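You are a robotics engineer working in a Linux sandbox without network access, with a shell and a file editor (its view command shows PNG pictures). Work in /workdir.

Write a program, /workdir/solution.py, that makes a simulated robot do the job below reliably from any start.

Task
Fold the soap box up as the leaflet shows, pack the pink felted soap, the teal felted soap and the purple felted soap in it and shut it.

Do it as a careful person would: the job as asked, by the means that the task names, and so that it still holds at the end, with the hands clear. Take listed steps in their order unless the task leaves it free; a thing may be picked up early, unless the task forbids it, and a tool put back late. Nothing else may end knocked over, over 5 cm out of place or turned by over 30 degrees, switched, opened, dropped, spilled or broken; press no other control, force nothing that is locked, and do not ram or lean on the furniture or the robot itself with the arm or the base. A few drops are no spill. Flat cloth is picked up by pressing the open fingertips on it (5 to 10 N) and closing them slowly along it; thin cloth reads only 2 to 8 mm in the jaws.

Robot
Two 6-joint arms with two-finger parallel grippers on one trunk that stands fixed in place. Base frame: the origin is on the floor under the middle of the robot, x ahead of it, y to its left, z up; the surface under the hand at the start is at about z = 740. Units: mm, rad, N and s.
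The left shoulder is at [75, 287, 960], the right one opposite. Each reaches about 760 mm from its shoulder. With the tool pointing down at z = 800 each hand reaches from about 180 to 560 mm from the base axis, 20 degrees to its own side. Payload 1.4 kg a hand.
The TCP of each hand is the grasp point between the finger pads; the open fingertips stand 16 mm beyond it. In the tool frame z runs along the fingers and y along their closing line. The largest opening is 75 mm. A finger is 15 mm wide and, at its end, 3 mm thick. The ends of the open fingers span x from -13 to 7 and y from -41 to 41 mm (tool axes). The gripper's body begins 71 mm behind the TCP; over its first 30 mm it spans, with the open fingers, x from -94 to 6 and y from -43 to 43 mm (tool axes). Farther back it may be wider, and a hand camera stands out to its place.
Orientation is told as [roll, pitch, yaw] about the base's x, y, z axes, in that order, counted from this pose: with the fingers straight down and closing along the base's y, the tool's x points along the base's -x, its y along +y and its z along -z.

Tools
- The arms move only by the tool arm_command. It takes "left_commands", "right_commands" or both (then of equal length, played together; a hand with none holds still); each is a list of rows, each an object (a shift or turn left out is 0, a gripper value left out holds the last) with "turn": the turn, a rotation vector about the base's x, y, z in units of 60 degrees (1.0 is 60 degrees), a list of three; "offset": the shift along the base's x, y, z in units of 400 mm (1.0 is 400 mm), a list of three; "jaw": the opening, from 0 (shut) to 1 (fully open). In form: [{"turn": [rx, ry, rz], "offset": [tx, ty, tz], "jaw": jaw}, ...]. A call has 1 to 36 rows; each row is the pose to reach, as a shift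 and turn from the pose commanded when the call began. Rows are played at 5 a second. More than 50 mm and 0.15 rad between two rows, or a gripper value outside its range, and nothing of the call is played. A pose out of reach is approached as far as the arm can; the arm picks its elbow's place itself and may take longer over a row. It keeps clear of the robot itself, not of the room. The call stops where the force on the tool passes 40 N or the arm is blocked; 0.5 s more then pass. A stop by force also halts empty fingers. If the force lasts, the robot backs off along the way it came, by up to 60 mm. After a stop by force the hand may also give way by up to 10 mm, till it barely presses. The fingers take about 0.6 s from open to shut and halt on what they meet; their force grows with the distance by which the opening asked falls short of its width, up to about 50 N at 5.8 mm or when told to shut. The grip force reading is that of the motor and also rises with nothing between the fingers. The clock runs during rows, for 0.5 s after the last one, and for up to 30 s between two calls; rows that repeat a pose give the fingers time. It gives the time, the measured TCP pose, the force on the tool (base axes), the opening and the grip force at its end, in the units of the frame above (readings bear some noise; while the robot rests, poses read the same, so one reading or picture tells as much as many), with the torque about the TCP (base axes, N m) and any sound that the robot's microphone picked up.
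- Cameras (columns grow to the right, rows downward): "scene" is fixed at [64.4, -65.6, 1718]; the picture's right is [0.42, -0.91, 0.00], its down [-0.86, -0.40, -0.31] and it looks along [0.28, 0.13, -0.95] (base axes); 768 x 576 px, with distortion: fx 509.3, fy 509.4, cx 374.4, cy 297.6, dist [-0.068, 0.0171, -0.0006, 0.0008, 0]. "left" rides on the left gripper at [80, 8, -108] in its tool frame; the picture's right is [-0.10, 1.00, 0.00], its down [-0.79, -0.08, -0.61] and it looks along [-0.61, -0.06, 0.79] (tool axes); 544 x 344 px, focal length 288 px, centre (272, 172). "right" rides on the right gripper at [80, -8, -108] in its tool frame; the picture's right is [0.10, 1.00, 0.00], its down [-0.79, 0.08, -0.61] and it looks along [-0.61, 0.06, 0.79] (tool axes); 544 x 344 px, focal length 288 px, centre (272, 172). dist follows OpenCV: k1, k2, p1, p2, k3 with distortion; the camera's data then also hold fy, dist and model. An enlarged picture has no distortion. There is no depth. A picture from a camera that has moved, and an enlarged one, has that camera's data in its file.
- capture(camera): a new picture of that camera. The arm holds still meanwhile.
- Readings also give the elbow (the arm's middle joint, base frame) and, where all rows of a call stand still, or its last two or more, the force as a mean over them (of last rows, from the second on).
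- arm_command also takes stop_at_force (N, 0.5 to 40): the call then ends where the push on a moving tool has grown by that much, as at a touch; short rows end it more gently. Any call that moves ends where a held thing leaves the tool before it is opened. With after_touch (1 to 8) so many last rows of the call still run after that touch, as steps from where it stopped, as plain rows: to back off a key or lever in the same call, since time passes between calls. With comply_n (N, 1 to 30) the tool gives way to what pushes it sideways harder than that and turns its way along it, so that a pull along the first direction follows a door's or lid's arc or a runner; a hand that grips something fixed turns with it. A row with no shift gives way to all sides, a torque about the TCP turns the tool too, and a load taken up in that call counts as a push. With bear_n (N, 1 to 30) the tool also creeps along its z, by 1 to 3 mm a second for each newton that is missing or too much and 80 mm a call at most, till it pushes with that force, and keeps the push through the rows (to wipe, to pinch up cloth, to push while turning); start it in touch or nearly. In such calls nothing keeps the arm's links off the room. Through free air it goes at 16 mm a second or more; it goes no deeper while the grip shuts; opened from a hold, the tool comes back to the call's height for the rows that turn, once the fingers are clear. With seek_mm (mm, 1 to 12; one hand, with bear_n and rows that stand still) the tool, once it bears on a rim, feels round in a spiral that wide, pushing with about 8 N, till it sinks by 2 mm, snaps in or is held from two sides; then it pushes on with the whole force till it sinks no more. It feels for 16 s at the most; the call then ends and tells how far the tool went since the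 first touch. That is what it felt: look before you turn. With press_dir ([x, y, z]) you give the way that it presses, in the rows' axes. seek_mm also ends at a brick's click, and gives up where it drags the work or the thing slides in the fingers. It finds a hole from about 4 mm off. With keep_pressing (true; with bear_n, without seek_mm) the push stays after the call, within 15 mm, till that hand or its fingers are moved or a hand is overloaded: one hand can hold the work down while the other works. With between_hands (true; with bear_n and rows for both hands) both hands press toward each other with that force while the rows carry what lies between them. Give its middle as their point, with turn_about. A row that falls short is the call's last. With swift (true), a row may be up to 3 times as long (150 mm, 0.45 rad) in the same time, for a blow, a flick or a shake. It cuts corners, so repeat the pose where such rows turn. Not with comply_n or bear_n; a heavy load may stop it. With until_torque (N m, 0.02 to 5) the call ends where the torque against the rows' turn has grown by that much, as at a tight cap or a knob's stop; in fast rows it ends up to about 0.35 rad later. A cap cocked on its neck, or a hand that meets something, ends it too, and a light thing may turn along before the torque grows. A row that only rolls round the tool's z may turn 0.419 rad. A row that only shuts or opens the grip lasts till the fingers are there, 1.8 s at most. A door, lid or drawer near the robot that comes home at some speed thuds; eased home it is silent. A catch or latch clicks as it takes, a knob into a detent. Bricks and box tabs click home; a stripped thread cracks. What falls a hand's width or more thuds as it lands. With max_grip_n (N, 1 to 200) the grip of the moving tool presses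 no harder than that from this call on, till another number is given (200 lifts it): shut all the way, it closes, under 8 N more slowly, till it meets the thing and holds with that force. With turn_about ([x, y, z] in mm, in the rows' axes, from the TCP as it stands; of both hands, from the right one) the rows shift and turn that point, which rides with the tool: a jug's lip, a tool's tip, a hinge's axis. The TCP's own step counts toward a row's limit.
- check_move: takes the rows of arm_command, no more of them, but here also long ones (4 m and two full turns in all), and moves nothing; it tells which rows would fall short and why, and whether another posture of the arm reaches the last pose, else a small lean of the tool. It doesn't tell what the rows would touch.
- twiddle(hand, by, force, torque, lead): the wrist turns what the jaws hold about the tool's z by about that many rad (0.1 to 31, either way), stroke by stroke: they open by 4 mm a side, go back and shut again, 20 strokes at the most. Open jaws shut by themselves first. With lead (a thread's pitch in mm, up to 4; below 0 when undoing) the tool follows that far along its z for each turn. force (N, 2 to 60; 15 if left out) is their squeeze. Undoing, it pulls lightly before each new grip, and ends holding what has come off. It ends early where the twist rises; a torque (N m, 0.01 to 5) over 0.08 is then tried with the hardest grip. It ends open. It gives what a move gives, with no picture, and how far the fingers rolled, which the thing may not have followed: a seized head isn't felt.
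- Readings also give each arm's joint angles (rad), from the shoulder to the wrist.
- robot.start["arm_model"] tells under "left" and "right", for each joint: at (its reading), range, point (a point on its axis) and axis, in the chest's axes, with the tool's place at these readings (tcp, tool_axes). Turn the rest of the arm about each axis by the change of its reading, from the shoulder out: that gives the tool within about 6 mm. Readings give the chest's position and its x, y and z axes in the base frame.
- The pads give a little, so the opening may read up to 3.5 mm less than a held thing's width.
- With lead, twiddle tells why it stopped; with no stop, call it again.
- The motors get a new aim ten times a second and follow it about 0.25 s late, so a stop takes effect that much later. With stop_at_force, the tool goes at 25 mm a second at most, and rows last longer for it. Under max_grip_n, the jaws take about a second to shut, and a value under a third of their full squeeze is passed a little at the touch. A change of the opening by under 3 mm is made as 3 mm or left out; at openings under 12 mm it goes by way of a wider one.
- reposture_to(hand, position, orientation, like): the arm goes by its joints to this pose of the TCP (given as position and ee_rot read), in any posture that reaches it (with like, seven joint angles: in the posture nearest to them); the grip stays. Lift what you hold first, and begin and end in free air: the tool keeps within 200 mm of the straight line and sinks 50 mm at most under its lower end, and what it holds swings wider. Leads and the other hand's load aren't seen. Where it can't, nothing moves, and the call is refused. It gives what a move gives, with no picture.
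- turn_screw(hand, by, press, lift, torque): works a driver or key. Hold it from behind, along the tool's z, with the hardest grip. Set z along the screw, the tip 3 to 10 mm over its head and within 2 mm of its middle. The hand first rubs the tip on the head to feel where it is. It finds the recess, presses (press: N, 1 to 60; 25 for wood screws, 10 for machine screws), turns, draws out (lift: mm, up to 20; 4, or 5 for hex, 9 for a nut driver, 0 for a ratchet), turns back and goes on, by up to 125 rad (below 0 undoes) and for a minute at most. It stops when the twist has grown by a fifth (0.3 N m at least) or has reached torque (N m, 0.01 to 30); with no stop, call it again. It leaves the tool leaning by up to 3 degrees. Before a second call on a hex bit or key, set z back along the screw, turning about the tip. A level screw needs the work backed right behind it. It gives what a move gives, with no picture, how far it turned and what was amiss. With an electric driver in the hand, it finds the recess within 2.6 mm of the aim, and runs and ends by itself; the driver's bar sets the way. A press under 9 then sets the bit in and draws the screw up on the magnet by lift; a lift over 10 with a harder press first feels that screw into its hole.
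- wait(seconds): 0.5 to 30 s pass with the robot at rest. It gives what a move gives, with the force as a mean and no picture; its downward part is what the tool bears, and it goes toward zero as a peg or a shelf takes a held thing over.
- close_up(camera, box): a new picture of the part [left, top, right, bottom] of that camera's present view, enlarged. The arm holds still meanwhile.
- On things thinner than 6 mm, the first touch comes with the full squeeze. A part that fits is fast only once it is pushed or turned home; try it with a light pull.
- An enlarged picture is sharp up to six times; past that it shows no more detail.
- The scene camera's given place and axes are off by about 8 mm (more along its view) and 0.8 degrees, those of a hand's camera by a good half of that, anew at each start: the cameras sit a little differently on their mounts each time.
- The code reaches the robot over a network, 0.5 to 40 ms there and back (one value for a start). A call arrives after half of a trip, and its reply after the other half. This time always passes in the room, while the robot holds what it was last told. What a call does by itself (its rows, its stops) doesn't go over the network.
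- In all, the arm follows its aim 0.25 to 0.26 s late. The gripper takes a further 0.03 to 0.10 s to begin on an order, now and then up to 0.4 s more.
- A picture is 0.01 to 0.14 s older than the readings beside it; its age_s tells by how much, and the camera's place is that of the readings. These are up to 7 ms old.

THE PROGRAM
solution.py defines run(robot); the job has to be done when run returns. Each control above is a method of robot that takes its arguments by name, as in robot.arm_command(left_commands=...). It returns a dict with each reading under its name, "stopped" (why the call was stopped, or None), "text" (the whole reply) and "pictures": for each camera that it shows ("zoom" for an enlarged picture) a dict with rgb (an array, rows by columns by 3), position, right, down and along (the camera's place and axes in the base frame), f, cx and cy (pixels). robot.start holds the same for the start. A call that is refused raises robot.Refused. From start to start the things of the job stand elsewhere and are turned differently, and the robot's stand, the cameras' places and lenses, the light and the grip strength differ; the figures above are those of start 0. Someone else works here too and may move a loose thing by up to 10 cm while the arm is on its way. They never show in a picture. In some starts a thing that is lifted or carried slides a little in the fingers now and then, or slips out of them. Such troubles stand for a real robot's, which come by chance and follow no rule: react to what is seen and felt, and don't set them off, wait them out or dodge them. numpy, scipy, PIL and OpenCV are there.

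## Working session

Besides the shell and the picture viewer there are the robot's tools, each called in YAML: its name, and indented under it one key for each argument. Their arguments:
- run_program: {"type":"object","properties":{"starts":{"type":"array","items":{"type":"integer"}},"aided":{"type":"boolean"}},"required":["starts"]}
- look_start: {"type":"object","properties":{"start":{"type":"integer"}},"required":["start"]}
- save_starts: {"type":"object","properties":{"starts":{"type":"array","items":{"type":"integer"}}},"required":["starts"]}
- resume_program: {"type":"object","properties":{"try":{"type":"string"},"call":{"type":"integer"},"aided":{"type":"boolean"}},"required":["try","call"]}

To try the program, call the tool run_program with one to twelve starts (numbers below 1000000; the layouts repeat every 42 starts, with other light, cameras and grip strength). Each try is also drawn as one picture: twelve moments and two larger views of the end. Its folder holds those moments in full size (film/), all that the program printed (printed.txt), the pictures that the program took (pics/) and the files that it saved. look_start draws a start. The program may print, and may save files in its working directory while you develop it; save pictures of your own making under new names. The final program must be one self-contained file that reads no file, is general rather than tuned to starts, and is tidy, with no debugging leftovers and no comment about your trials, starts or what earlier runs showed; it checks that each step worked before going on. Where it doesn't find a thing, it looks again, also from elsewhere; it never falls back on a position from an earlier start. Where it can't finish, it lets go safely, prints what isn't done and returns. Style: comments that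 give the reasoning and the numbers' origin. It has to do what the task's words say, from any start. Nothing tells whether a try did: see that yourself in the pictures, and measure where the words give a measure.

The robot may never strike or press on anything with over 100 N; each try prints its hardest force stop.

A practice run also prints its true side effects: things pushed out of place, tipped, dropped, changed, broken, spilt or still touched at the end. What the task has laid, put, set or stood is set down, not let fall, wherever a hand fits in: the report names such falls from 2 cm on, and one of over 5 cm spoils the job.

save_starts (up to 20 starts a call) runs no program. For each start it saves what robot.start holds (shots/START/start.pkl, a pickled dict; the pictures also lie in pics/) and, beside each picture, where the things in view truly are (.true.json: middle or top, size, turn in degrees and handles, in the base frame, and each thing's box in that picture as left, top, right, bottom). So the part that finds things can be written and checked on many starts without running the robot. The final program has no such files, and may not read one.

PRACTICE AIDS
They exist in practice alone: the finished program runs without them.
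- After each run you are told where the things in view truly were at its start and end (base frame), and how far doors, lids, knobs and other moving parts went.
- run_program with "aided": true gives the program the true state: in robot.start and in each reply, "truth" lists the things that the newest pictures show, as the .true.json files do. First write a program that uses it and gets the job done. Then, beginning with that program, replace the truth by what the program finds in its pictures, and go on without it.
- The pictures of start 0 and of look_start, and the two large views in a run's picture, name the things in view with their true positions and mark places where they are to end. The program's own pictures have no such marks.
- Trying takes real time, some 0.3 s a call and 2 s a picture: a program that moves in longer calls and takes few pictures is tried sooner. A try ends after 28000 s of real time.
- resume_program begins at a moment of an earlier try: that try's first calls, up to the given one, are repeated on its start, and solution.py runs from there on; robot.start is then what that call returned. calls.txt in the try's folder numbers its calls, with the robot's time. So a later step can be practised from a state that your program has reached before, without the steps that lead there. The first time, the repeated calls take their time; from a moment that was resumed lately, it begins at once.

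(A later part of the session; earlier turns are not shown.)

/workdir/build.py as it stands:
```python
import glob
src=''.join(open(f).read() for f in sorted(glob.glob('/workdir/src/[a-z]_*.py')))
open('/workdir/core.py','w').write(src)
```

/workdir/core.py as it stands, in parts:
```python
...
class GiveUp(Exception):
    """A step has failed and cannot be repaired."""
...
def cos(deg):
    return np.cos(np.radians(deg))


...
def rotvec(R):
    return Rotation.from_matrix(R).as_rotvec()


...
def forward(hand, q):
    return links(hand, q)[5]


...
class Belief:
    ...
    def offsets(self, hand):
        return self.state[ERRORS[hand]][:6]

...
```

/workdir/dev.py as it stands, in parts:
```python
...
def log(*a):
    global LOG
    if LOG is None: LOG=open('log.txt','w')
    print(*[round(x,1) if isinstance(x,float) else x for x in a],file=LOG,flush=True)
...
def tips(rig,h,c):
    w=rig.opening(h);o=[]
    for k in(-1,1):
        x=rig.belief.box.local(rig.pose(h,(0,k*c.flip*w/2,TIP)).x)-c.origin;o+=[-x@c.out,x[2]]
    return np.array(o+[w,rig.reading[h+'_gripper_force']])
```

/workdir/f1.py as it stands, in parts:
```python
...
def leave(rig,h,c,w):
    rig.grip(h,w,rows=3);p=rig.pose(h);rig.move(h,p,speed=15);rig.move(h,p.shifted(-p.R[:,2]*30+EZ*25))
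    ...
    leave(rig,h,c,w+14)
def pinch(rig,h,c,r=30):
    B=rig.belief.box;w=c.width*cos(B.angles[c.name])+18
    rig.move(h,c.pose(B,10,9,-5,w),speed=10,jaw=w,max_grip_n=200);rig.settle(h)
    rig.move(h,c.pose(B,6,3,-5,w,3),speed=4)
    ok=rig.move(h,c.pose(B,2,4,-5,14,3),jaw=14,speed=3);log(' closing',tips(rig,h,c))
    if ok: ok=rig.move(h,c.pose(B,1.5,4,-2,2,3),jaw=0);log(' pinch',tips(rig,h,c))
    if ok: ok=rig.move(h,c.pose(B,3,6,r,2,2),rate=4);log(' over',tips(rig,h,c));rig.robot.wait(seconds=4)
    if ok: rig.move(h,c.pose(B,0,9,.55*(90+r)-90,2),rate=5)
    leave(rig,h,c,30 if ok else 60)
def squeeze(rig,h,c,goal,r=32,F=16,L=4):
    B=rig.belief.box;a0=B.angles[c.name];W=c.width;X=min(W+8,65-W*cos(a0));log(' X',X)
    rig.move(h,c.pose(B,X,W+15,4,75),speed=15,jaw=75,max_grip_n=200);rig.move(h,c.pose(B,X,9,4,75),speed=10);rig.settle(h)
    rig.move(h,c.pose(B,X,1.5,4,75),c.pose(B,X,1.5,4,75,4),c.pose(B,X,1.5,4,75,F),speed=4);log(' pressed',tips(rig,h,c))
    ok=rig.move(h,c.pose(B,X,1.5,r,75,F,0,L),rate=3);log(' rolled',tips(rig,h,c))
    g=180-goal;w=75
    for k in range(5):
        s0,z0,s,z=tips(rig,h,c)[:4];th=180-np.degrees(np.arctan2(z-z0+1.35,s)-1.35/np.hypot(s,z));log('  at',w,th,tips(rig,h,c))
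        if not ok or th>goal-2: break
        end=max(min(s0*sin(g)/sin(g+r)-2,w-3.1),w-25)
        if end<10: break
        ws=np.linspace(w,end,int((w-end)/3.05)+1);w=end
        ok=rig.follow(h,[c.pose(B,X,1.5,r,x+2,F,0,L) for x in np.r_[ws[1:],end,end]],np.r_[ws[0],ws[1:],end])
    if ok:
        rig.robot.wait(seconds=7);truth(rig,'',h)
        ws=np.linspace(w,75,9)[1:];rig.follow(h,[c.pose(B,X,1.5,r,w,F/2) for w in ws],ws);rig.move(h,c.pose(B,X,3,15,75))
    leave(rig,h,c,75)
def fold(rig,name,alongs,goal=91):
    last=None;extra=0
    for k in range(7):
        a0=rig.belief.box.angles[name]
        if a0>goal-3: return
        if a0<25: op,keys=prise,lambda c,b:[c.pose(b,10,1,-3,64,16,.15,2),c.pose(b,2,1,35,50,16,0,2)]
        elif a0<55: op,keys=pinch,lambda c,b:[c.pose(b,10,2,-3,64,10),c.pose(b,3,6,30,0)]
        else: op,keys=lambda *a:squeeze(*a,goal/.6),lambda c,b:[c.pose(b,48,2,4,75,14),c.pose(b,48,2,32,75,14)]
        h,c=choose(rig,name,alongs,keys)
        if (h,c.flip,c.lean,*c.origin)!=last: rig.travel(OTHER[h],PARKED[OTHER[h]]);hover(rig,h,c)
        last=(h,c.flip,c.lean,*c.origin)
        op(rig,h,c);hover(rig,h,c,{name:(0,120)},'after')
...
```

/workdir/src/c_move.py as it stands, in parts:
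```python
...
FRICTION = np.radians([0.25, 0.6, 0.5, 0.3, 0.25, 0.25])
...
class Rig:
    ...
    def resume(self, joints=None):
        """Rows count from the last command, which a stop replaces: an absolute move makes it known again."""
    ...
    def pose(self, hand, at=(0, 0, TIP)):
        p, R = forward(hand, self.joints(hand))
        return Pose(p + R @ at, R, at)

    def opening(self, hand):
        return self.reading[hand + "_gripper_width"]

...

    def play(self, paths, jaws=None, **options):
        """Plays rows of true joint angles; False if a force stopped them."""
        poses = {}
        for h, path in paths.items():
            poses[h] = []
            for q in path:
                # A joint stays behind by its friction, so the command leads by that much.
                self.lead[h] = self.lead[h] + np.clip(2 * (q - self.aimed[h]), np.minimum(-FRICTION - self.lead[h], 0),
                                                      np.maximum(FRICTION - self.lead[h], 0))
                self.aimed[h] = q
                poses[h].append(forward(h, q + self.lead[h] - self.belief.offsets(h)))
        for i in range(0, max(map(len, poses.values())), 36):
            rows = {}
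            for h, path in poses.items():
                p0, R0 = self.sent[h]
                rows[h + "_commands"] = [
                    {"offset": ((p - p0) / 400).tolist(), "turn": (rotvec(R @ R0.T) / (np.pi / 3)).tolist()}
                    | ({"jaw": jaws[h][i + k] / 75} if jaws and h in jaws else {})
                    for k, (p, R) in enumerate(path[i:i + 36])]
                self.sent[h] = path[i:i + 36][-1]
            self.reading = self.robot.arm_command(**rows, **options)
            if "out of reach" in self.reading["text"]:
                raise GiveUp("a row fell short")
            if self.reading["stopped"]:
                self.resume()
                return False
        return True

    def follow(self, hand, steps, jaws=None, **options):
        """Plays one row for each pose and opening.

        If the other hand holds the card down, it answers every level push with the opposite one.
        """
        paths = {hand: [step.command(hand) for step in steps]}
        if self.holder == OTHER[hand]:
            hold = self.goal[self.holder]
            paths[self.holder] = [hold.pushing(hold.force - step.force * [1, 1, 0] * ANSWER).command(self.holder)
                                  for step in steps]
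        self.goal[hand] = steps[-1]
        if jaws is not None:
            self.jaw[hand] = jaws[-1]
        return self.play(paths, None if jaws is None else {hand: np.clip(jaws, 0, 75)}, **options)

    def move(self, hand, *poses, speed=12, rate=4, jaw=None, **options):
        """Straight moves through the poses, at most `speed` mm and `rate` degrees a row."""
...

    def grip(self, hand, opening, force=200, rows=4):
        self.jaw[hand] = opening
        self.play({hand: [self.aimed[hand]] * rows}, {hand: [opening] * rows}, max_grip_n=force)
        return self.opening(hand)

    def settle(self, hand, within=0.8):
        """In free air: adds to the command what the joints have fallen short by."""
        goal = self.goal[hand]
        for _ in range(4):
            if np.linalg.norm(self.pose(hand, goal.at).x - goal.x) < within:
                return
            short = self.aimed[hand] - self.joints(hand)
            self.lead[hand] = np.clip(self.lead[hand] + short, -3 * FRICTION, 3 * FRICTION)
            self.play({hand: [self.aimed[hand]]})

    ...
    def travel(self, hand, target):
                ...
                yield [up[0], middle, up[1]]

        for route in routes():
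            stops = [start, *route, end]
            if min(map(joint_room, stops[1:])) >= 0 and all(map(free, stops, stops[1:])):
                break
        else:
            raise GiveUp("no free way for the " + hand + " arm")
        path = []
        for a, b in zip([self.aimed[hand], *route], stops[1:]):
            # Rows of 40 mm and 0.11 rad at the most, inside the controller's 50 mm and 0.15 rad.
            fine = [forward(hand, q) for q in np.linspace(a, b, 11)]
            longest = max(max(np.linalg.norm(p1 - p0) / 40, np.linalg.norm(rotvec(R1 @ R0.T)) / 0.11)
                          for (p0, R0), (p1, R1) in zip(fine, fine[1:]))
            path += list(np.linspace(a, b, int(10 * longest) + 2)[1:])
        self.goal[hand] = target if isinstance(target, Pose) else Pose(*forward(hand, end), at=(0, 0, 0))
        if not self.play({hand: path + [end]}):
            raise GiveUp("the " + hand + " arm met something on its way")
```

run_program:
  starts: [25,18,19]
  aided: true

```text
start 25: the program crashed; ended at 212 s after 133 calls; force stops 0; side effects: soap box left side is still touched; picture: runs/039_start25/film.png
truly, at the start (base frame, mm): soap box middle [388.0, 188.0, 741.0], turned -5.0 degrees; pink felted soap middle [485.0, -131.0, 755.0], turned -97.0 degrees; soap box inside top [388.0, 190.0, 743.0], turned -5.0 degrees; teal felted soap middle [569.0, -140.0, 755.0], turned -97.0 degrees; purple felted soap middle [654.0, -150.0, 755.0], turned -97.0 degrees; soap box left front ear middle [268.0, 87.0, 741.0], turned to -0.0 degrees (shut 90.0, open 0.0); soap box left side middle [278.0, 199.0, 741.0], turned to 0.0 degrees (shut 90.0, open 0.0); soap box front wall middle [377.0, 79.0, 741.0], turned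 to -0.0 degrees (shut 90.0, open 0.0); soap box wall top middle [375.0, 52.0, 741.0], turned to -0.0 degrees (shut 90.0, open 0.0); soap box inner wall middle [372.0, 26.0, 741.0], turned to 0.0 degrees (shut 90.0, open 0.0); soap box left back ear middle [289.0, 308.0, 741.0], turned to 0.0 degrees (shut 90.0, open 0.0); soap box right front ear middle [487.0, 66.0, 741.0], turned to -0.0 degrees (shut 90.0, open 0.0); soap box back wall middle [398.0, 298.0, 741.0], turned to -0.0 degrees (shut 90.0, open 0.0); soap box right side middle [497.0, 178.0, 741.0], turned to 0.0 degrees (shut 90.0, open 0.0); soap box right back ear middle [508.0, 287.0, 741.0], turned to 0.0 degrees (shut 90.0, open 0.0); soap box left lid wing middle [309.0, 415.0, 741.0], turned to 0.0 degrees (shut 90.0, open 0.0)
truly, at the end (base frame, mm): soap box middle [419.0, 183.0, 741.0], turned -6.0 degrees; pink felted soap middle [485.0, -131.0, 755.0], turned -97.0 degrees; soap box inside top [419.0, 184.0, 743.0], turned -6.0 degrees; teal felted soap middle [569.0, -140.0, 755.0], turned -97.0 degrees; purple felted soap middle [654.0, -150.0, 755.0], turned -97.0 degrees; soap box left side middle [352.0, 189.0, 756.0], turned to 143.5 degrees (shut 90.0, open 0.0); soap box left back ear middle [358.0, 298.0, 761.0], turned to -16.1 degrees (shut 90.0, open 0.0); soap box left front ear middle [336.0, 79.0, 762.0], turned to -15.6 degrees (shut 90.0, open 0.0); soap box back wall middle [430.0, 292.0, 741.0], turned to 0.0 degrees (shut 90.0, open 0.0); soap box front wall middle [409.0, 73.0, 742.0], turned to 0.0 degrees (shut 90.0, open 0.0); soap box wall top middle [406.0, 46.0, 742.0], turned to -0.0 degrees (shut 90.0, open 0.0); soap box right side middle [529.0, 172.0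, 742.0], turned to 0.3 degrees (shut 90.0, open 0.0); soap box inner wall middle [403.0, 20.0, 742.0], turned to -0.0 degrees (shut 90.0, open 0.0); soap box right back ear middle [539.0, 281.0, 742.0], turned to 0.1 degrees (shut 90.0, open 0.0); soap box right front ear middle [518.0, 60.0, 742.0], turned to 0.1 degrees (shut 90.0, open 0.0); soap box lid middle [440.0, 397.0, 742.0], turned to -0.0 degrees (shut 90.0, open 0.0)
truly, parts that move: soap box left front ear turns from 90 (shut) to 0 (open) degrees: -0 at the start, -15.6 to 0.1 on the way, -15.6 at the end; soap box left side turns from 90 (shut) to 0 (open) degrees: 0 at the start, 0 to 143.5 on the way, 143.5 at the end; soap box front wall turns from 90 (shut) to 0 (open) degrees: -0 at the start, -0 to 0.3 on the way, 0 at the end; soap box wall top turns from 90 (shut) to 0 (open) degrees: -0 at the start, -0 to -0 on the way, -0 at the end; soap box inner wall turns from 90 (shut) to 0 (open) degrees: 0 at the start, 0 to 0 on the way, -0 at the end; soap box left back ear turns from 90 (shut) to 0 (open) degrees: 0 at the start, -16.1 to 0 on the way, -16.1 at the end; soap box right front ear turns from 90 (shut) to 0 (open) degrees: -0 at the start, -0 to 0.2 on the way, 0.1 at the end; soap box back wall turns from 90 (shut) to 0 (open) degrees: -0 at the start, -0.1 to 0.1 on the way, 0 at the end
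Traceback (most recent call last):
  File "solution.py", line 64, in run
    fold(rig,name,(0,-40,40));keep(rig,name)
    ~~~~^^^^^^^^^^^^^^^^^^^^^
  File "solution.py", line 59, in fold
    op(rig,h,c);hover(rig,h,c,{name:(0,120)},'after')
    ~~^^^^^^^^^
  File "solution.py", line 55, in <lambda>
    else: op,keys=lambda *a:squeeze(*a,goal/.6),lambda c,b:[c.pose(b,48,2,4,75,14),c.pose(b,48,2,32,75,14)]
                            ~~~~~~~^^^^^^^^^^^^
  File "solution.py", line 46, in squeeze
    ws=np.linspace(w,75,9)[1:];rig.follow(h,[c.pose(B,X,1.5,r,w,F/2) for w in ws],ws);rig.move(h,c.pose(B,X,3,15,75))
                               ~~~~~~~~~~^^^^^^^^^^^^^^^^^^^^^^^^^^^^^^^^^^^^^^^^^^^^
  File "/workdir/core.py", line 717, in follow
    return self.play(paths, None if jaws is None else {hand: np.clip(jaws, 0, 75)}, **options)
           ~~~~~~~~~^^^^^^^^^^^^^^^^^^^^^^^^^^^^^^^^^^^^^^^^^^^^^^^^^^^^^^^^^^^^^^^^^^^^^^^^^^
  File "/workdir/core.py", line 696, in play
    self.reading = self.robot.arm_command(**rows, **options)
                   ~~~~~~~~~~~~~~~~~~~~~~^^^^^^^^^^^^^^^^^^^
  File "/workdir/dev.py", line 18, in f
    d=getattr(s._r,k)(**kw);s.n+=1
Refused: row 1 steps farther than a row can; nothing moved

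start 18: the program crashed; ended at 6 s after 6 calls; force stops 0; side effects: none; picture: runs/039_start18/film.png
truly, at the start (base frame, mm): soap box middle [376.0, 223.0, 741.0], turned 6.0 degrees; pink felted soap middle [392.0, -99.0, 755.0], turned -94.0 degrees; soap box inside top [376.0, 225.0, 743.0], turned 6.0 degrees; teal felted soap middle [477.0, -104.0, 755.0], turned -94.0 degrees; purple felted soap middle [562.0, -109.0, 755.0], turned -94.0 degrees; soap box left side middle [266.0, 212.0, 741.0], turned to 0.0 degrees (shut 90.0, open 0.0); soap box left back ear middle [255.0, 321.0, 741.0], turned to 0.0 degrees (shut 90.0, open 0.0); soap box back wall middle [365.0, 333.0, 741.0], turned to -0.0 degrees (shut 90.0, open 0.0); soap box front wall middle [387.0, 113.0, 741.0], turned to -0.0 degrees (shut 90.0, open 0.0); soap box left front ear middle [278.0, 100.0, 741.0], turned to -0.0 degrees (shut 90.0, open 0.0); soap box wall top middle [390.0, 87.0, 741.0], turned to -0.0 degrees (shut 90.0, open 0.0); soap box right side middle [486.0, 234.0, 741.0], turned to 0.0 degrees (shut 90.0, open 0.0); soap box inner wall middle [393.0, 60.0, 741.0], turned to 0.0 degrees (shut 90.0, open 0.0); soap box right back ear middle [474.0, 343.0, 741.0], turned to 0.0 degrees (shut 90.0, open 0.0); leaflet middle [601.0, 267.0, 888.0], turned -90.0 degrees; soap box right front ear middle [497.0, 122.0, 741.0], turned to -0.0 degrees (shut 90.0, open 0.0)
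truly, at the end (base frame, mm): soap box middle [376.0, 223.0, 741.0], turned 6.0 degrees; pink felted soap middle [392.0, -99.0, 755.0], turned -94.0 degrees; soap box inside top [376.0, 225.0, 743.0], turned 6.0 degrees; teal felted soap middle [477.0, -104.0, 755.0], turned -94.0 degrees; purple felted soap middle [562.0, -109.0, 755.0], turned -94.0 degrees; soap box front wall middle [387.0, 113.0, 741.0], turned to -0.0 degrees (shut 90.0, open 0.0); soap box right side middle [486.0, 234.0, 741.0], turned to 0.0 degrees (shut 90.0, open 0.0); soap box wall top middle [390.0, 87.0, 741.0], turned to -0.0 degrees (shut 90.0, open 0.0); soap box right front ear middle [497.0, 122.0, 741.0], turned to -0.0 degrees (shut 90.0, open 0.0); soap box inner wall middle [393.0, 60.0, 741.0], turned to 0.0 degrees (shut 90.0, open 0.0); leaflet middle [601.0, 267.0, 888.0], turned -90.0 degrees; soap box left side middle [266.0, 212.0, 741.0], turned to 0.0 degrees (shut 90.0, open 0.0); soap box back wall middle [365.0, 333.0, 741.0], turned to -0.0 degrees (shut 90.0, open 0.0); soap box left front ear middle [278.0, 100.0, 741.0], turned to -0.0 degrees (shut 90.0, open 0.0); soap box right back ear middle [474.0, 343.0, 741.0], turned to 0.0 degrees (shut 90.0, open 0.0); soap box left back ear middle [255.0, 321.0, 741.0], turned to 0.0 degrees (shut 90.0, open 0.0)
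truly, parts that move: soap box left side turns from 90 (shut) to 0 (open) degrees: 0 at the start, 0 to 0 on the way, 0 at the end; soap box left back ear turns from 90 (shut) to 0 (open) degrees: 0 at the start, 0 to 0 on the way, 0 at the end; soap box back wall turns from 90 (shut) to 0 (open) degrees: -0 at the start, -0 to -0 on the way, -0 at the end; soap box front wall turns from 90 (shut) to 0 (open) degrees: -0 at the start, -0 to -0 on the way, -0 at the end; soap box left front ear turns from 90 (shut) to 0 (open) degrees: -0 at the start, -0 to -0 on the way, -0 at the end; soap box wall top turns from 90 (shut) to 0 (open) degrees: -0 at the start, -0 to -0 on the way, -0 at the end; soap box right side turns from 90 (shut) to 0 (open) degrees: 0 at the start, 0 to 0 on the way, 0 at the end; soap box inner wall turns from 90 (shut) to 0 (open) degrees: 0 at the start, 0 to 0 on the way, 0 at the end
Traceback (most recent call last):
  File "solution.py", line 62, in run
    rig=boot(robot);calib(rig);keep(rig,'cal')
                    ~~~~~^^^^^
  File "/workdir/dev.py", line 73, in calib
    for h in HANDS: calibrate(rig,h);rig.travel(h,PARKED[h])
                    ~~~~~~~~~^^^^^^^
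  File "/workdir/dev.py", line 55, in calibrate
    rig.travel(h,P);log('err',np.degrees(rig.aimed[h]-rig.joints(h)).round(2).tolist(),np.degrees(rig.lead[h]).round(2).tolist());v=rig.look(h)
    ~~~~~~~~~~^^^^^
  File "/workdir/core.py", line 804, in travel
    if not self.play({hand: path + [end]}):
           ~~~~~~~~~^^^^^^^^^^^^^^^^^^^^^^
  File "/workdir/core.py", line 696, in play
    self.reading = self.robot.arm_command(**rows, **options)
                   ~~~~~~~~~~~~~~~~~~~~~~^^^^^^^^^^^^^^^^^^^
  File "/workdir/dev.py", line 18, in f
    d=getattr(s._r,k)(**kw);s.n+=1
Refused: row 1 steps farther than a row can; nothing moved

start 19: the program crashed; ended at 201 s after 134 calls; force stops 0; side effects: soap box left side is still touched; picture: runs/039_start19/film.png
truly, at the start (base frame, mm): soap box middle [413.0, 176.0, 741.0], turned -7.0 degrees; pink felted soap middle [439.0, -92.0, 755.0], turned 161.0 degrees; soap box inside top [413.0, 178.0, 743.0], turned -7.0 degrees; teal felted soap middle [411.0, -172.0, 755.0], turned 161.0 degrees; purple felted soap middle [383.0, -252.0, 755.0], turned 161.0 degrees; soap tray middle [411.0, -172.0, 746.0], turned 161.0 degrees; soap box left front ear middle [289.0, 79.0, 741.0], turned to -0.0 degrees (shut 90.0, open 0.0); soap box wall top middle [395.0, 40.0, 741.0], turned to -0.0 degrees (shut 90.0, open 0.0); soap box left side middle [304.0, 191.0, 741.0], turned to 0.0 degrees (shut 90.0, open 0.0); soap box front wall middle [399.0, 67.0, 741.0], turned to -0.0 degrees (shut 90.0, open 0.0); soap box inner wall middle [392.0, 14.0, 741.0], turned to 0.0 degrees (shut 90.0, open 0.0); soap box left back ear middle [318.0, 299.0, 741.0], turned to 0.0 degrees (shut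 90.0, open 0.0); soap box right front ear middle [508.0, 51.0, 741.0], turned to -0.0 degrees (shut 90.0, open 0.0); soap box back wall middle [427.0, 286.0, 741.0], turned to -0.0 degrees (shut 90.0, open 0.0); soap box right side middle [522.0, 162.0, 741.0], turned to 0.0 degrees (shut 90.0, open 0.0); soap box right back ear middle [536.0, 271.0, 741.0], turned to 0.0 degrees (shut 90.0, open 0.0)
truly, at the end (base frame, mm): soap box middle [454.0, 171.0, 741.0], turned -8.0 degrees; pink felted soap middle [439.0, -92.0, 755.0], turned 161.0 degrees; soap box inside top [454.0, 173.0, 743.0], turned -8.0 degrees; teal felted soap middle [411.0, -172.0, 755.0], turned 161.0 degrees; purple felted soap middle [383.0, -252.0, 755.0], turned 161.0 degrees; soap box left side middle [388.0, 180.0, 755.0], turned to 146.0 degrees (shut 90.0, open 0.0); soap box left back ear middle [396.0, 287.0, 763.0], turned to -22.5 degrees (shut 90.0, open 0.0); soap box left front ear middle [367.0, 71.0, 764.0], turned to -22.2 degrees (shut 90.0, open 0.0); soap box back wall middle [469.0, 280.0, 742.0], turned to 0.1 degrees (shut 90.0, open 0.0); soap box front wall middle [439.0, 62.0, 742.0], turned to 0.1 degrees (shut 90.0, open 0.0); soap box wall top middle [436.0, 35.0, 742.0], turned to -0.0 degrees (shut 90.0, open 0.0); soap box right side middle [563.0, 157.0, 742.0], turned to 0.2 degrees (shut 90.0, open 0.0); soap box inner wall middle [432.0, 9.0, 742.0], turned to -0.0 degrees (shut 90.0, open 0.0); soap box right back ear middle [577.0, 265.0, 742.0], turned to 0.1 degrees (shut 90.0, open 0.0); soap box right front ear middle [548.0, 45.0, 742.0], turned to 0.1 degrees (shut 90.0, open 0.0); soap box lid middle [482.0, 385.0, 742.0], turned to -0.1 degrees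 (shut 90.0, open 0.0)
truly, parts that move: soap box left front ear turns from 90 (shut) to 0 (open) degrees: -0 at the start, -22.2 to -0 on the way, -22.2 at the end; soap box wall top turns from 90 (shut) to 0 (open) degrees: -0 at the start, -0 to -0 on the way, -0 at the end; soap box left side turns from 90 (shut) to 0 (open) degrees: 0 at the start, 0 to 146 on the way, 146 at the end; soap box front wall turns from 90 (shut) to 0 (open) degrees: -0 at the start, -0 to 0.2 on the way, 0.1 at the end; soap box inner wall turns from 90 (shut) to 0 (open) degrees: 0 at the start, 0 to 0 on the way, -0 at the end; soap box left back ear turns from 90 (shut) to 0 (open) degrees: 0 at the start, -22.5 to 0 on the way, -22.5 at the end; soap box right front ear turns from 90 (shut) to 0 (open) degrees: -0 at the start, -0 to 0.2 on the way, 0.1 at the end; soap box back wall turns from 90 (shut) to 0 (open) degrees: -0 at the start, -0.1 to 0.1 on the way, 0.1 at the end
Traceback (most recent call last):
  File "solution.py", line 64, in run
    fold(rig,name,(0,-40,40));keep(rig,name)
    ~~~~^^^^^^^^^^^^^^^^^^^^^
  File "solution.py", line 59, in fold
    op(rig,h,c);hover(rig,h,c,{name:(0,120)},'after')
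    ~~^^^^^^^^^
  File "solution.py", line 55, in <lambda>
    else: op,keys=lambda *a:squeeze(*a,goal/.6),lambda c,b:[c.pose(b,48,2,4,75,14),c.pose(b,48,2,32,75,14)]
                            ~~~~~~~^^^^^^^^^^^^
  File "solution.py", line 46, in squeeze
    ws=np.linspace(w,75,9)[1:];rig.follow(h,[c.pose(B,X,1.5,r,w,F/2) for w in ws],ws);rig.move(h,c.pose(B,X,3,15,75))
                               ~~~~~~~~~~^^^^^^^^^^^^^^^^^^^^^^^^^^^^^^^^^^^^^^^^^^^^
  File "/workdir/core.py", line 717, in follow
    return self.play(paths, None if jaws is None else {hand: np.clip(jaws, 0, 75)}, **options)
           ~~~~~~~~~^^^^^^^^^^^^^^^^^^^^^^^^^^^^^^^^^^^^^^^^^^^^^^^^^^^^^^^^^^^^^^^^^^^^^^^^^^
  File "/workdir/core.py", line 696, in play
    self.reading = self.robot.arm_command(**rows, **options)
                   ~~~~~~~~~~~~~~~~~~~~~~^^^^^^^^^^^^^^^^^^^
  File "/workdir/dev.py", line 18, in f
    d=getattr(s._r,k)(**kw);s.n+=1
Refused: row 1 steps farther than a row can; nothing moved
```

```bash
cd /workdir; cat > logs.sh <<'E'
#!/bin/bash
# logs.sh N [width] [grep -v pattern]
cd /workdir; for d in $(ls -d runs/* | sort -t/ -k2 -n | tail -${1:-1}); do echo "== $d"; grep -v -E "${3:-^err}" $d/log.txt | sed "s/ the commanded pose is now the measured one//; s/np.float64//g" | cut -c1-${2:-170}; tail -4 $d/printed.txt | cut -c1-200; done
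E
chmod +x logs.sh; ./logs.sh 3 150 '^err|seen|^left|^right|pressed|choose'
```

```text
== runs/039_start18
T0 3204.7
scene (576, 768) [1517.9 1517.9] [586. 634.] [-0.1  0.4  3.8 -0.   0.   0. ]
           ~~~~~~~~~~~~^^
Refused: row 1 steps farther than a row can; nothing moved
== runs/039_start19
T0 3205.1
scene (576, 768) [1011.1 1011.1] [447. 649.] [ 1.3 -2.2 -5.7  0.   0.  -0. ]
KEEP cal call 17
21  [413.0, 176.0, 741.0] -7.0 0 {}
 clamp 45.9 [  4.    2.1 -43.3  -0.6  47.4   9.2]
 rolled [ -0.3   3.8 -37.7  30.2  45.8   1.3]
38 after [417.0, 176.0, 742.0] -7.0 0 {'near': 19.2}
 clamp 43.3 [  3.5   2.  -41.5  -0.3  45.1   8.1]
 rolled [  0.5   4.3 -35.   29.   43.2   0. ]
55 after [422.0, 176.0, 742.0] -7.0 0 {'near': 32.5}
  TEXT 62 ['stopped in row 7 (left hand): the held thing left the tool;']
 closing [  0.6   7.  -13.2   5.8  13.8   4.5]
71 after [434.0, 173.0, 742.0] -7.0 0 {'near': 35.7}
  TEXT 76 ['stopped in row 7 (left hand): the held thing left the tool;']
 closing [  0.3   5.  -13.8   3.8  14.1   3.6]
85 after [442.0, 171.0, 742.0] -8.0 0 {'near': 37.3}
  TEXT 92 ['stopped in row 7 (left hand): the held thing left the tool;']
 closing [  1.7   5.8 -11.4   4.7  13.1   3.5]
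101 after [453.0, 170.0, 742.0] -8.0 0 {'near': 38.0}
 closing [  1.    6.  -13.3   4.8  14.4   3.5]
 pinch [ 4.   5.3  1.8  5.2  2.2 56.4]
 over [ 5.1  4.7  3.2  5.7  2.2 56.6]
119 after [451.0, 171.0, 742.0] -8.0 0 {'near': 66.3}
 X 46.1
 rolled [ 43.1   3.6 -19.1  43.1  73.6   0.1]
  at 75 66.6 [ 43.1   3.6 -19.1  43.1  73.6   0.1]
  at 50 88.3 [39.7  4.1 -2.1 31.8 50.2  0. ]
  at 25 137.8 [37.5  4.6 15.8 19.3 26.2  4.7]
  at 18.5 147.9 [33.3  7.4 17.7 18.4 19.2  5.9]
  at 15.4 152.3 [31.6  8.7 18.3 18.2 16.3  6.5]
133  [454.0, 171.0, 741.0] -8.0 0 {'near front ear': -22.1, 'near': 146.0, 'near back ear': -22.5}
           ~~~~~~~~~~~~^^
Refused: row 1 steps farther than a row can; nothing moved
== runs/039_start25
T0 3205.1
scene (576, 768) [1871.5 1871.5] [557. 634.] [ -5.4   2.6 -28.2  -0.   -0.    0. ]
KEEP cal call 18
22  [388.0, 188.0, 741.0] -5.0 0 {}
 clamp 45.9 [  2.6   2.5 -44.5   0.1  47.1   7.3]
 rolled [ -1.2   4.7 -37.8  30.7  44.9   0. ]
38 after [390.0, 189.0, 742.0] -5.0 0 {'near': 5.4}
 clamp 45.7 [  2.9   2.4 -44.5   0.1  47.5  11.1]
 rolled [ -1.1   4.7 -38.4  31.3  45.8   0.8]
55 after [391.0, 189.0, 742.0] -5.0 0 {'near': 23.9}
 clamp 41.9 [  3.    2.6 -40.3   0.2  43.4  10.7]
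 rolled [ -0.2   4.6 -33.6  28.3  40.9   0.1]
72 after [394.0, 188.0, 742.0] -5.0 0 {'near': 34.6}
  TEXT 79 ['stopped in row 7 (left hand): the held thing left the tool;']
 closing [  2.1   4.5 -10.9   3.3  13.    3.3]
88 after [404.0, 186.0, 742.0] -5.0 0 {'near': 37.1}
  TEXT 92 ['stopped in row 7 (left hand): the held thing left the tool;']
 closing [ 4.6  5.2 -8.1  4.  12.8  3.5]
101 after [415.0, 183.0, 742.0] -6.0 0 {'near': 38.1}
 closing [  1.    5.  -11.2   4.   12.3   3. ]
 pinch [ 1.2  4.9 -1.5  4.8  2.7 13.8]
 over [ 5.5  4.6  3.2  6.   2.7 14.5]
119 after [413.0, 183.0, 742.0] -6.0 0 {'near': 65.8}
 X 45.8
 rolled [ 42.4   5.  -19.8  45.1  74.    0.1]
  at 75 66.1 [ 42.4   5.  -19.8  45.1  74.    0.1]
  at 50 87.7 [38.6  5.4 -2.4 32.7 49.2  0.1]
  at 25 141.4 [37.7  5.6 17.  19.4 24.8  1.4]
  at 18.6 148.5 [34.8  6.8 18.5 18.2 19.9  6.1]
  at 15.5 151.7 [32.1  7.8 18.4 17.7 16.9  6.7]
132  [419.0, 183.0, 741.0] -6.0 0 {'near front ear': -15.6, 'near': 143.5, 'near back ear': -16.1}
           ~~~~~~~~~~~~^^
Refused: row 1 steps farther than a row can; nothing moved
```

```bash
cd /workdir; python3 - <<'E'
s=open('src/c_move.py').read()
old=s[s.index('    def play(self'):s.index('    def follow(self')]
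new='''    def play(self, paths, jaws=None, **options):
        """Plays rows of true joint angles; False if they were stopped."""
        rows = []
        for i in range(max(map(len, paths.values()))):
            # Rows of 38 mm and 0.11 rad at the most, so that with the lead they stay in 50 mm and 0.15 rad.
            count = 1
            for h, path in paths.items():
                fine = [forward(h, q) for q in np.linspace(self.aimed[h], path[i], 5)]
                count = max(count, *(int(4 * max(np.linalg.norm(p1 - p0) / 38, np.linalg.norm(rotvec(R1 @ R0.T)) / 0.11)) + 1
                                     for (p0, R0), (p1, R1) in zip(fine, fine[1:])))
            for left in range(count, 0, -1):
                rows.append({h: (*self.command(h, self.aimed[h] + (path[i] - self.aimed[h]) / left),
                                 {"jaw": jaws[h][i] / 75} if jaws and h in jaws else {}) for h, path in paths.items()})
        for i in range(0, len(rows), 36):
            call = {}
            for h in paths:
                p0, R0 = self.sent[h]
                call[h + "_commands"] = [
                    {"offset": ((p - p0) / 400).tolist(), "turn": (rotvec(R @ R0.T) / (np.pi / 3)).tolist()} | jaw
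                    for p, R, jaw in (row[h] for row in rows[i:i + 36])]
                self.sent[h] = rows[i:i + 36][-1][h][:2]
            self.reading = self.robot.arm_command(**call, **options)
            if "out of reach" in self.reading["text"]:
                raise GiveUp("a row fell short")
            if self.reading["stopped"]:
                self.resume()
                return False
        return True

    def command(self, hand, q):
        """The tool pose to ask for. A joint stays behind by its friction, so the command leads by that much."""
        lead = self.lead[hand]
        self.lead[hand] = lead + np.clip(2 * (q - self.aimed[hand]), np.minimum(-FRICTION - lead, 0),
                                         np.maximum(FRICTION - lead, 0))
        self.aimed[hand] = q
        return forward(hand, q + self.lead[hand] - self.belief.offsets(hand))

'''
s=s.replace(old,new)
old=s[s.index('        path = []\n        for a, b in zip([self.aimed[hand], *route]'):s.index('        self.goal[hand] = target if')]
s=s.replace(old,'').replace('if not self.play({hand: path + [end]}):','if not self.play({hand: [*route, end, end]}):')
old=s[s.index('    def grip(self'):s.index('    def settle(self')]
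new='''    def grip(self, hand, opening, force=200, rows=3):
        """Works the fingers alone: such a call isn't stopped when the card turns between them."""
        self.jaw[hand] = opening
        self.reading = self.robot.arm_command(**{hand + "_commands": [{"jaw": opening / 75}] * rows}, max_grip_n=force)
        if self.reading["stopped"]:
            self.resume()
        return self.opening(hand)

'''
s=s.replace(old,new)
open('src/c_move.py','w').write(s)
s=open('f1.py').read()
old=s[s.index('def pinch('):s.index('def squeeze(')]
new='''def pinch(rig,h,c,r=32):
    B=rig.belief.box;w=c.width*cos(B.angles[c.name])+18
    rig.move(h,c.pose(B,10,9,-5,w),speed=10,jaw=w,max_grip_n=200);rig.settle(h)
    rig.move(h,c.pose(B,9,3,-5,w,2),speed=4)
    rig.grip(h,0,rows=5);log(' pinch',tips(rig,h,c))
    ok=rig.opening(h)<8
    if ok: ok=rig.move(h,c.pose(B,1.5,4,-2,2,2),speed=6) and rig.move(h,c.pose(B,3,6,r,2,2),rate=4);log(' over',tips(rig,h,c));rig.robot.wait(seconds=4)
    if ok: rig.move(h,c.pose(B,0,9,.55*(90+r)-90,2),rate=5)
    leave(rig,h,c,30 if ok else 60)
'''
s=s.replace(old,new).replace("goal=91","goal=87").replace("squeeze(*a,goal/.6)","squeeze(*a,148)").replace("a0>goal-3","a0>goal-4")
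open('f1.py','w').write(s)
E
python3 build.py; cp f1.py solution.py
```

```text
(no output)
```

run_program:
  starts: [25,18]
  aided: true

```text
start 25: the program crashed; ended at 342 s after 213 calls; force stops 4, the hardest at 40 N; side effects: soap box right side is still touched; picture: runs/040_start25/film.png
truly, at the start (base frame, mm): soap box middle [388.0, 188.0, 741.0], turned -5.0 degrees; pink felted soap middle [485.0, -131.0, 755.0], turned -97.0 degrees; soap box inside top [388.0, 190.0, 743.0], turned -5.0 degrees; teal felted soap middle [569.0, -140.0, 755.0], turned -97.0 degrees; purple felted soap middle [654.0, -150.0, 755.0], turned -97.0 degrees; soap box left front ear middle [268.0, 87.0, 741.0], turned to -0.0 degrees (shut 90.0, open 0.0); soap box left side middle [278.0, 199.0, 741.0], turned to 0.0 degrees (shut 90.0, open 0.0); soap box front wall middle [377.0, 79.0, 741.0], turned to -0.0 degrees (shut 90.0, open 0.0); soap box wall top middle [375.0, 52.0, 741.0], turned to -0.0 degrees (shut 90.0, open 0.0); soap box inner wall middle [372.0, 26.0, 741.0], turned to 0.0 degrees (shut 90.0, open 0.0); soap box left back ear middle [289.0, 308.0, 741.0], turned to 0.0 degrees (shut 90.0, open 0.0); soap box right front ear middle [487.0, 66.0, 741.0], turned to -0.0 degrees (shut 90.0, open 0.0); soap box back wall middle [398.0, 298.0, 741.0], turned to -0.0 degrees (shut 90.0, open 0.0); soap box right side middle [497.0, 178.0, 741.0], turned to 0.0 degrees (shut 90.0, open 0.0); soap box right back ear middle [508.0, 287.0, 741.0], turned to 0.0 degrees (shut 90.0, open 0.0); soap box left lid wing middle [309.0, 415.0, 741.0], turned to 0.0 degrees (shut 90.0, open 0.0)
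truly, at the end (base frame, mm): soap box middle [414.0, 188.0, 741.0], turned -5.0 degrees; pink felted soap middle [485.0, -131.0, 755.0], turned -97.0 degrees; soap box inside top [415.0, 189.0, 743.0], turned -5.0 degrees; teal felted soap middle [569.0, -140.0, 755.0], turned -97.0 degrees; purple felted soap middle [654.0, -150.0, 755.0], turned -97.0 degrees; soap box right side middle [488.0, 182.0, 761.0], turned to 123.6 degrees (shut 90.0, open 0.0); soap box right back ear middle [496.0, 291.0, 761.0], turned to 0.1 degrees (shut 90.0, open 0.0); soap box right front ear middle [479.0, 70.0, 761.0], turned to 0.3 degrees (shut 90.0, open 0.0); soap box front wall middle [406.0, 78.0, 742.0], turned to 0.1 degrees (shut 90.0, open 0.0); soap box back wall middle [423.0, 298.0, 741.0], turned to 0.0 degrees (shut 90.0, open 0.0); soap box wall top middle [404.0, 51.0, 742.0], turned to -0.0 degrees (shut 90.0, open 0.0); soap box left side middle [319.0, 195.0, 763.0], turned to 67.3 degrees (shut 90.0, open 0.0); soap box inner wall middle [402.0, 25.0, 742.0], turned to -0.0 degrees (shut 90.0, open 0.0); soap box left front ear middle [310.0, 83.0, 763.0], turned to 0.1 degrees (shut 90.0, open 0.0); soap box right lid wing middle [532.0, 398.0, 742.0], turned to 0.0 degrees (shut 90.0, open 0.0); soap box lid middle [431.0, 402.0, 741.0], turned to -0.0 degrees (shut 90.0, open 0.0)
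truly, parts that move: soap box left front ear turns from 90 (shut) to 0 (open) degrees: -0 at the start, -0 to 0.1 on the way, 0.1 at the end; soap box left side turns from 90 (shut) to 0 (open) degrees: 0 at the start, 0 to 120.6 on the way, 67.3 at the end; soap box front wall turns from 90 (shut) to 0 (open) degrees: -0 at the start, -0 to 0.3 on the way, 0.1 at the end; soap box wall top turns from 90 (shut) to 0 (open) degrees: -0 at the start, -0 to -0 on the way, -0 at the end; soap box inner wall turns from 90 (shut) to 0 (open) degrees: 0 at the start, 0 to 0 on the way, -0 at the end; soap box left back ear turns from 90 (shut) to 0 (open) degrees: 0 at the start, 0 to 0.1 on the way, 0.1 at the end; soap box right front ear turns from 90 (shut) to 0 (open) degrees: -0 at the start, -0 to 0.3 on the way, 0.3 at the end; soap box back wall turns from 90 (shut) to 0 (open) degrees: -0 at the start, -0.6 to 0.1 on the way, 0 at the end
Traceback (most recent call last):
  File "solution.py", line 64, in run
    fold(rig,name,(0,-40,40));keep(rig,name)
    ~~~~^^^^^^^^^^^^^^^^^^^^^
  File "solution.py", line 59, in fold
    op(rig,h,c);hover(rig,h,c,{name:(0,120)},'after')
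    ~~^^^^^^^^^
  File "solution.py", line 29, in pinch
    if ok: rig.move(h,c.pose(B,0,9,.55*(90+r)-90,2),rate=5)
           ~~~~~~~~^^^^^^^^^^^^^^^^^^^^^^^^^^^^^^^^^^^^^^^^
  File "/workdir/core.py", line 732, in move
    (p0, R0), (p1, R1) = forward(hand, start.command(hand)), forward(hand, pose.command(hand))
                                                                           ~~~~~~~~~~~~^^^^^^
  File "/workdir/core.py", line 619, in command
    raise GiveUp("a pose is out of reach")
core.GiveUp: a pose is out of reach

start 18: the program crashed; ended at 30 s after 14 calls; force stops 0; side effects: none; picture: runs/040_start18/film.png
truly, at the start (base frame, mm): soap box middle [376.0, 223.0, 741.0], turned 6.0 degrees; pink felted soap middle [392.0, -99.0, 755.0], turned -94.0 degrees; soap box inside top [376.0, 225.0, 743.0], turned 6.0 degrees; teal felted soap middle [477.0, -104.0, 755.0], turned -94.0 degrees; purple felted soap middle [562.0, -109.0, 755.0], turned -94.0 degrees; soap box left side middle [266.0, 212.0, 741.0], turned to 0.0 degrees (shut 90.0, open 0.0); soap box left back ear middle [255.0, 321.0, 741.0], turned to 0.0 degrees (shut 90.0, open 0.0); soap box back wall middle [365.0, 333.0, 741.0], turned to -0.0 degrees (shut 90.0, open 0.0); soap box front wall middle [387.0, 113.0, 741.0], turned to -0.0 degrees (shut 90.0, open 0.0); soap box left front ear middle [278.0, 100.0, 741.0], turned to -0.0 degrees (shut 90.0, open 0.0); soap box wall top middle [390.0, 87.0, 741.0], turned to -0.0 degrees (shut 90.0, open 0.0); soap box right side middle [486.0, 234.0, 741.0], turned to 0.0 degrees (shut 90.0, open 0.0); soap box inner wall middle [393.0, 60.0, 741.0], turned to 0.0 degrees (shut 90.0, open 0.0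); soap box right back ear middle [474.0, 343.0, 741.0], turned to 0.0 degrees (shut 90.0, open 0.0); leaflet middle [601.0, 267.0, 888.0], turned -90.0 degrees; soap box right front ear middle [497.0, 122.0, 741.0], turned to -0.0 degrees (shut 90.0, open 0.0)
truly, at the end (base frame, mm): soap box middle [376.0, 223.0, 741.0], turned 6.0 degrees; pink felted soap middle [392.0, -99.0, 755.0], turned -94.0 degrees; soap box inside top [376.0, 225.0, 743.0], turned 6.0 degrees; teal felted soap middle [477.0, -104.0, 755.0], turned -94.0 degrees; purple felted soap middle [562.0, -109.0, 755.0], turned -94.0 degrees; soap box front wall middle [387.0, 113.0, 741.0], turned to -0.0 degrees (shut 90.0, open 0.0); soap box wall top middle [390.0, 87.0, 741.0], turned to -0.0 degrees (shut 90.0, open 0.0); soap box right side middle [486.0, 234.0, 741.0], turned to 0.0 degrees (shut 90.0, open 0.0); soap box inner wall middle [393.0, 60.0, 741.0], turned to 0.0 degrees (shut 90.0, open 0.0); soap box right front ear middle [497.0, 122.0, 741.0], turned to -0.0 degrees (shut 90.0, open 0.0); soap box left side middle [266.0, 212.0, 741.0], turned to 0.0 degrees (shut 90.0, open 0.0); soap box left front ear middle [278.0, 100.0, 741.0], turned to -0.0 degrees (shut 90.0, open 0.0); soap box back wall middle [365.0, 333.0, 741.0], turned to -0.0 degrees (shut 90.0, open 0.0); leaflet middle [601.0, 267.0, 888.0], turned -90.0 degrees; soap box right back ear middle [474.0, 343.0, 741.0], turned to 0.0 degrees (shut 90.0, open 0.0); soap box left back ear middle [255.0, 321.0, 741.0], turned to 0.0 degrees (shut 90.0, open 0.0)
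truly, parts that move: soap box left side turns from 90 (shut) to 0 (open) degrees: 0 at the start, 0 to 0 on the way, 0 at the end; soap box left back ear turns from 90 (shut) to 0 (open) degrees: 0 at the start, 0 to 0 on the way, 0 at the end; soap box back wall turns from 90 (shut) to 0 (open) degrees: -0 at the start, -0 to -0 on the way, -0 at the end; soap box front wall turns from 90 (shut) to 0 (open) degrees: -0 at the start, -0 to -0 on the way, -0 at the end; soap box left front ear turns from 90 (shut) to 0 (open) degrees: -0 at the start, -0 to -0 on the way, -0 at the end; soap box wall top turns from 90 (shut) to 0 (open) degrees: -0 at the start, -0 to -0 on the way, -0 at the end; soap box right side turns from 90 (shut) to 0 (open) degrees: 0 at the start, 0 to 0 on the way, 0 at the end; soap box inner wall turns from 90 (shut) to 0 (open) degrees: 0 at the start, 0 to 0 on the way, 0 at the end
Traceback (most recent call last):
  File "solution.py", line 62, in run
    rig=boot(robot);calib(rig);keep(rig,'cal')
                    ~~~~~^^^^^
  File "/workdir/dev.py", line 73, in calib
    for h in HANDS: calibrate(rig,h);rig.travel(h,PARKED[h])
                    ~~~~~~~~~^^^^^^^
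  File "/workdir/dev.py", line 55, in calibrate
    rig.travel(h,P);log('err',np.degrees(rig.aimed[h]-rig.joints(h)).round(2).tolist(),np.degrees(rig.lead[h]).round(2).tolist());v=rig.look(h)
    ~~~~~~~~~~^^^^^
  File "/workdir/core.py", line 809, in travel
    if not self.play({hand: [*route, end, end]}):
           ~~~~~~~~~^^^^^^^^^^^^^^^^^^^^^^^^^^^^
  File "/workdir/core.py", line 697, in play
    self.reading = self.robot.arm_command(**call, **options)
                   ~~~~~~~~~~~~~~~~~~~~~~^^^^^^^^^^^^^^^^^^^
  File "/workdir/dev.py", line 18, in f
    d=getattr(s._r,k)(**kw);s.n+=1
Refused: row 1 steps farther than a row can; nothing moved
```

```bash
cd /workdir; ./logs.sh 2 150 '^err|seen|^left|^right|pressed|choose|clamp|rolled'
```

```text
== runs/040_start18
T0 3622.0
scene (576, 768) [1517.9 1517.9] [588. 634.] [-0.1  0.4  3.8 -0.   0.   0. ]
           ~~~~~~~~~~~~^^
Refused: row 1 steps farther than a row can; nothing moved
== runs/040_start25
T0 3621.0
scene (576, 768) [1871.5 1871.5] [557. 634.] [ -5.4   2.6 -28.3  -0.   -0.    0. ]
KEEP cal call 18
22  [388.0, 188.0, 741.0] -5.0 0 {}
  TEXT 29 ['stopped in row 1 (left hand): the force on the tool passed its limit at 40 N (the readings are from after the stop);']
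41 after [393.0, 188.0, 742.0] -5.0 0 {}
  TEXT 48 ['stopped in row 1 (left hand): the force on the tool passed its limit at 40 N (the readings are from after the stop);']
60 after [395.0, 188.0, 742.0] -5.0 0 {}
  TEXT 67 ['stopped in row 1 (left hand): the force on the tool passed its limit at 40 N (the readings are from after the stop);']
79 after [398.0, 188.0, 742.0] -5.0 0 {}
  TEXT 86 ['stopped in row 1 (left hand): the force on the tool passed its limit at 40 N (the readings are from after the stop);']
98 after [401.0, 188.0, 742.0] -4.0 0 {}
113 after [403.0, 188.0, 742.0] -4.0 0 {'near': 19.6}
130 after [406.0, 188.0, 742.0] -4.0 0 {'near': 32.8}
 pinch [-1.7  5.4 -3.7  5.1  2.1 56.4]
 over [ 6.3  4.2  4.5  5.3  2.1 57. ]
148 after [404.0, 188.0, 742.0] -4.0 0 {'near': 67.4}
KEEP near call 148
152  [404.0, 188.0, 742.0] -4.0 0 {'near': 67.4}
169 after [403.0, 188.0, 742.0] -4.0 0 {'near': 67.3}
186 after [401.0, 188.0, 742.0] -4.0 0 {'near': 67.3, 'far': 18.1}
203 after [397.0, 189.0, 742.0] -4.0 0 {'near': 67.3, 'far': 29.7}
 pinch [-13.2  24.3 -15.3  24.    2.1  57.1]
 over [-4.8 21.2 -6.6 22.3  2.1 57. ]
                                                                           ~~~~~~~~~~~~^^^^^^
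  File "/workdir/core.py", line 619, in command
    raise GiveUp("a pose is out of reach")
core.GiveUp: a pose is out of reach
```

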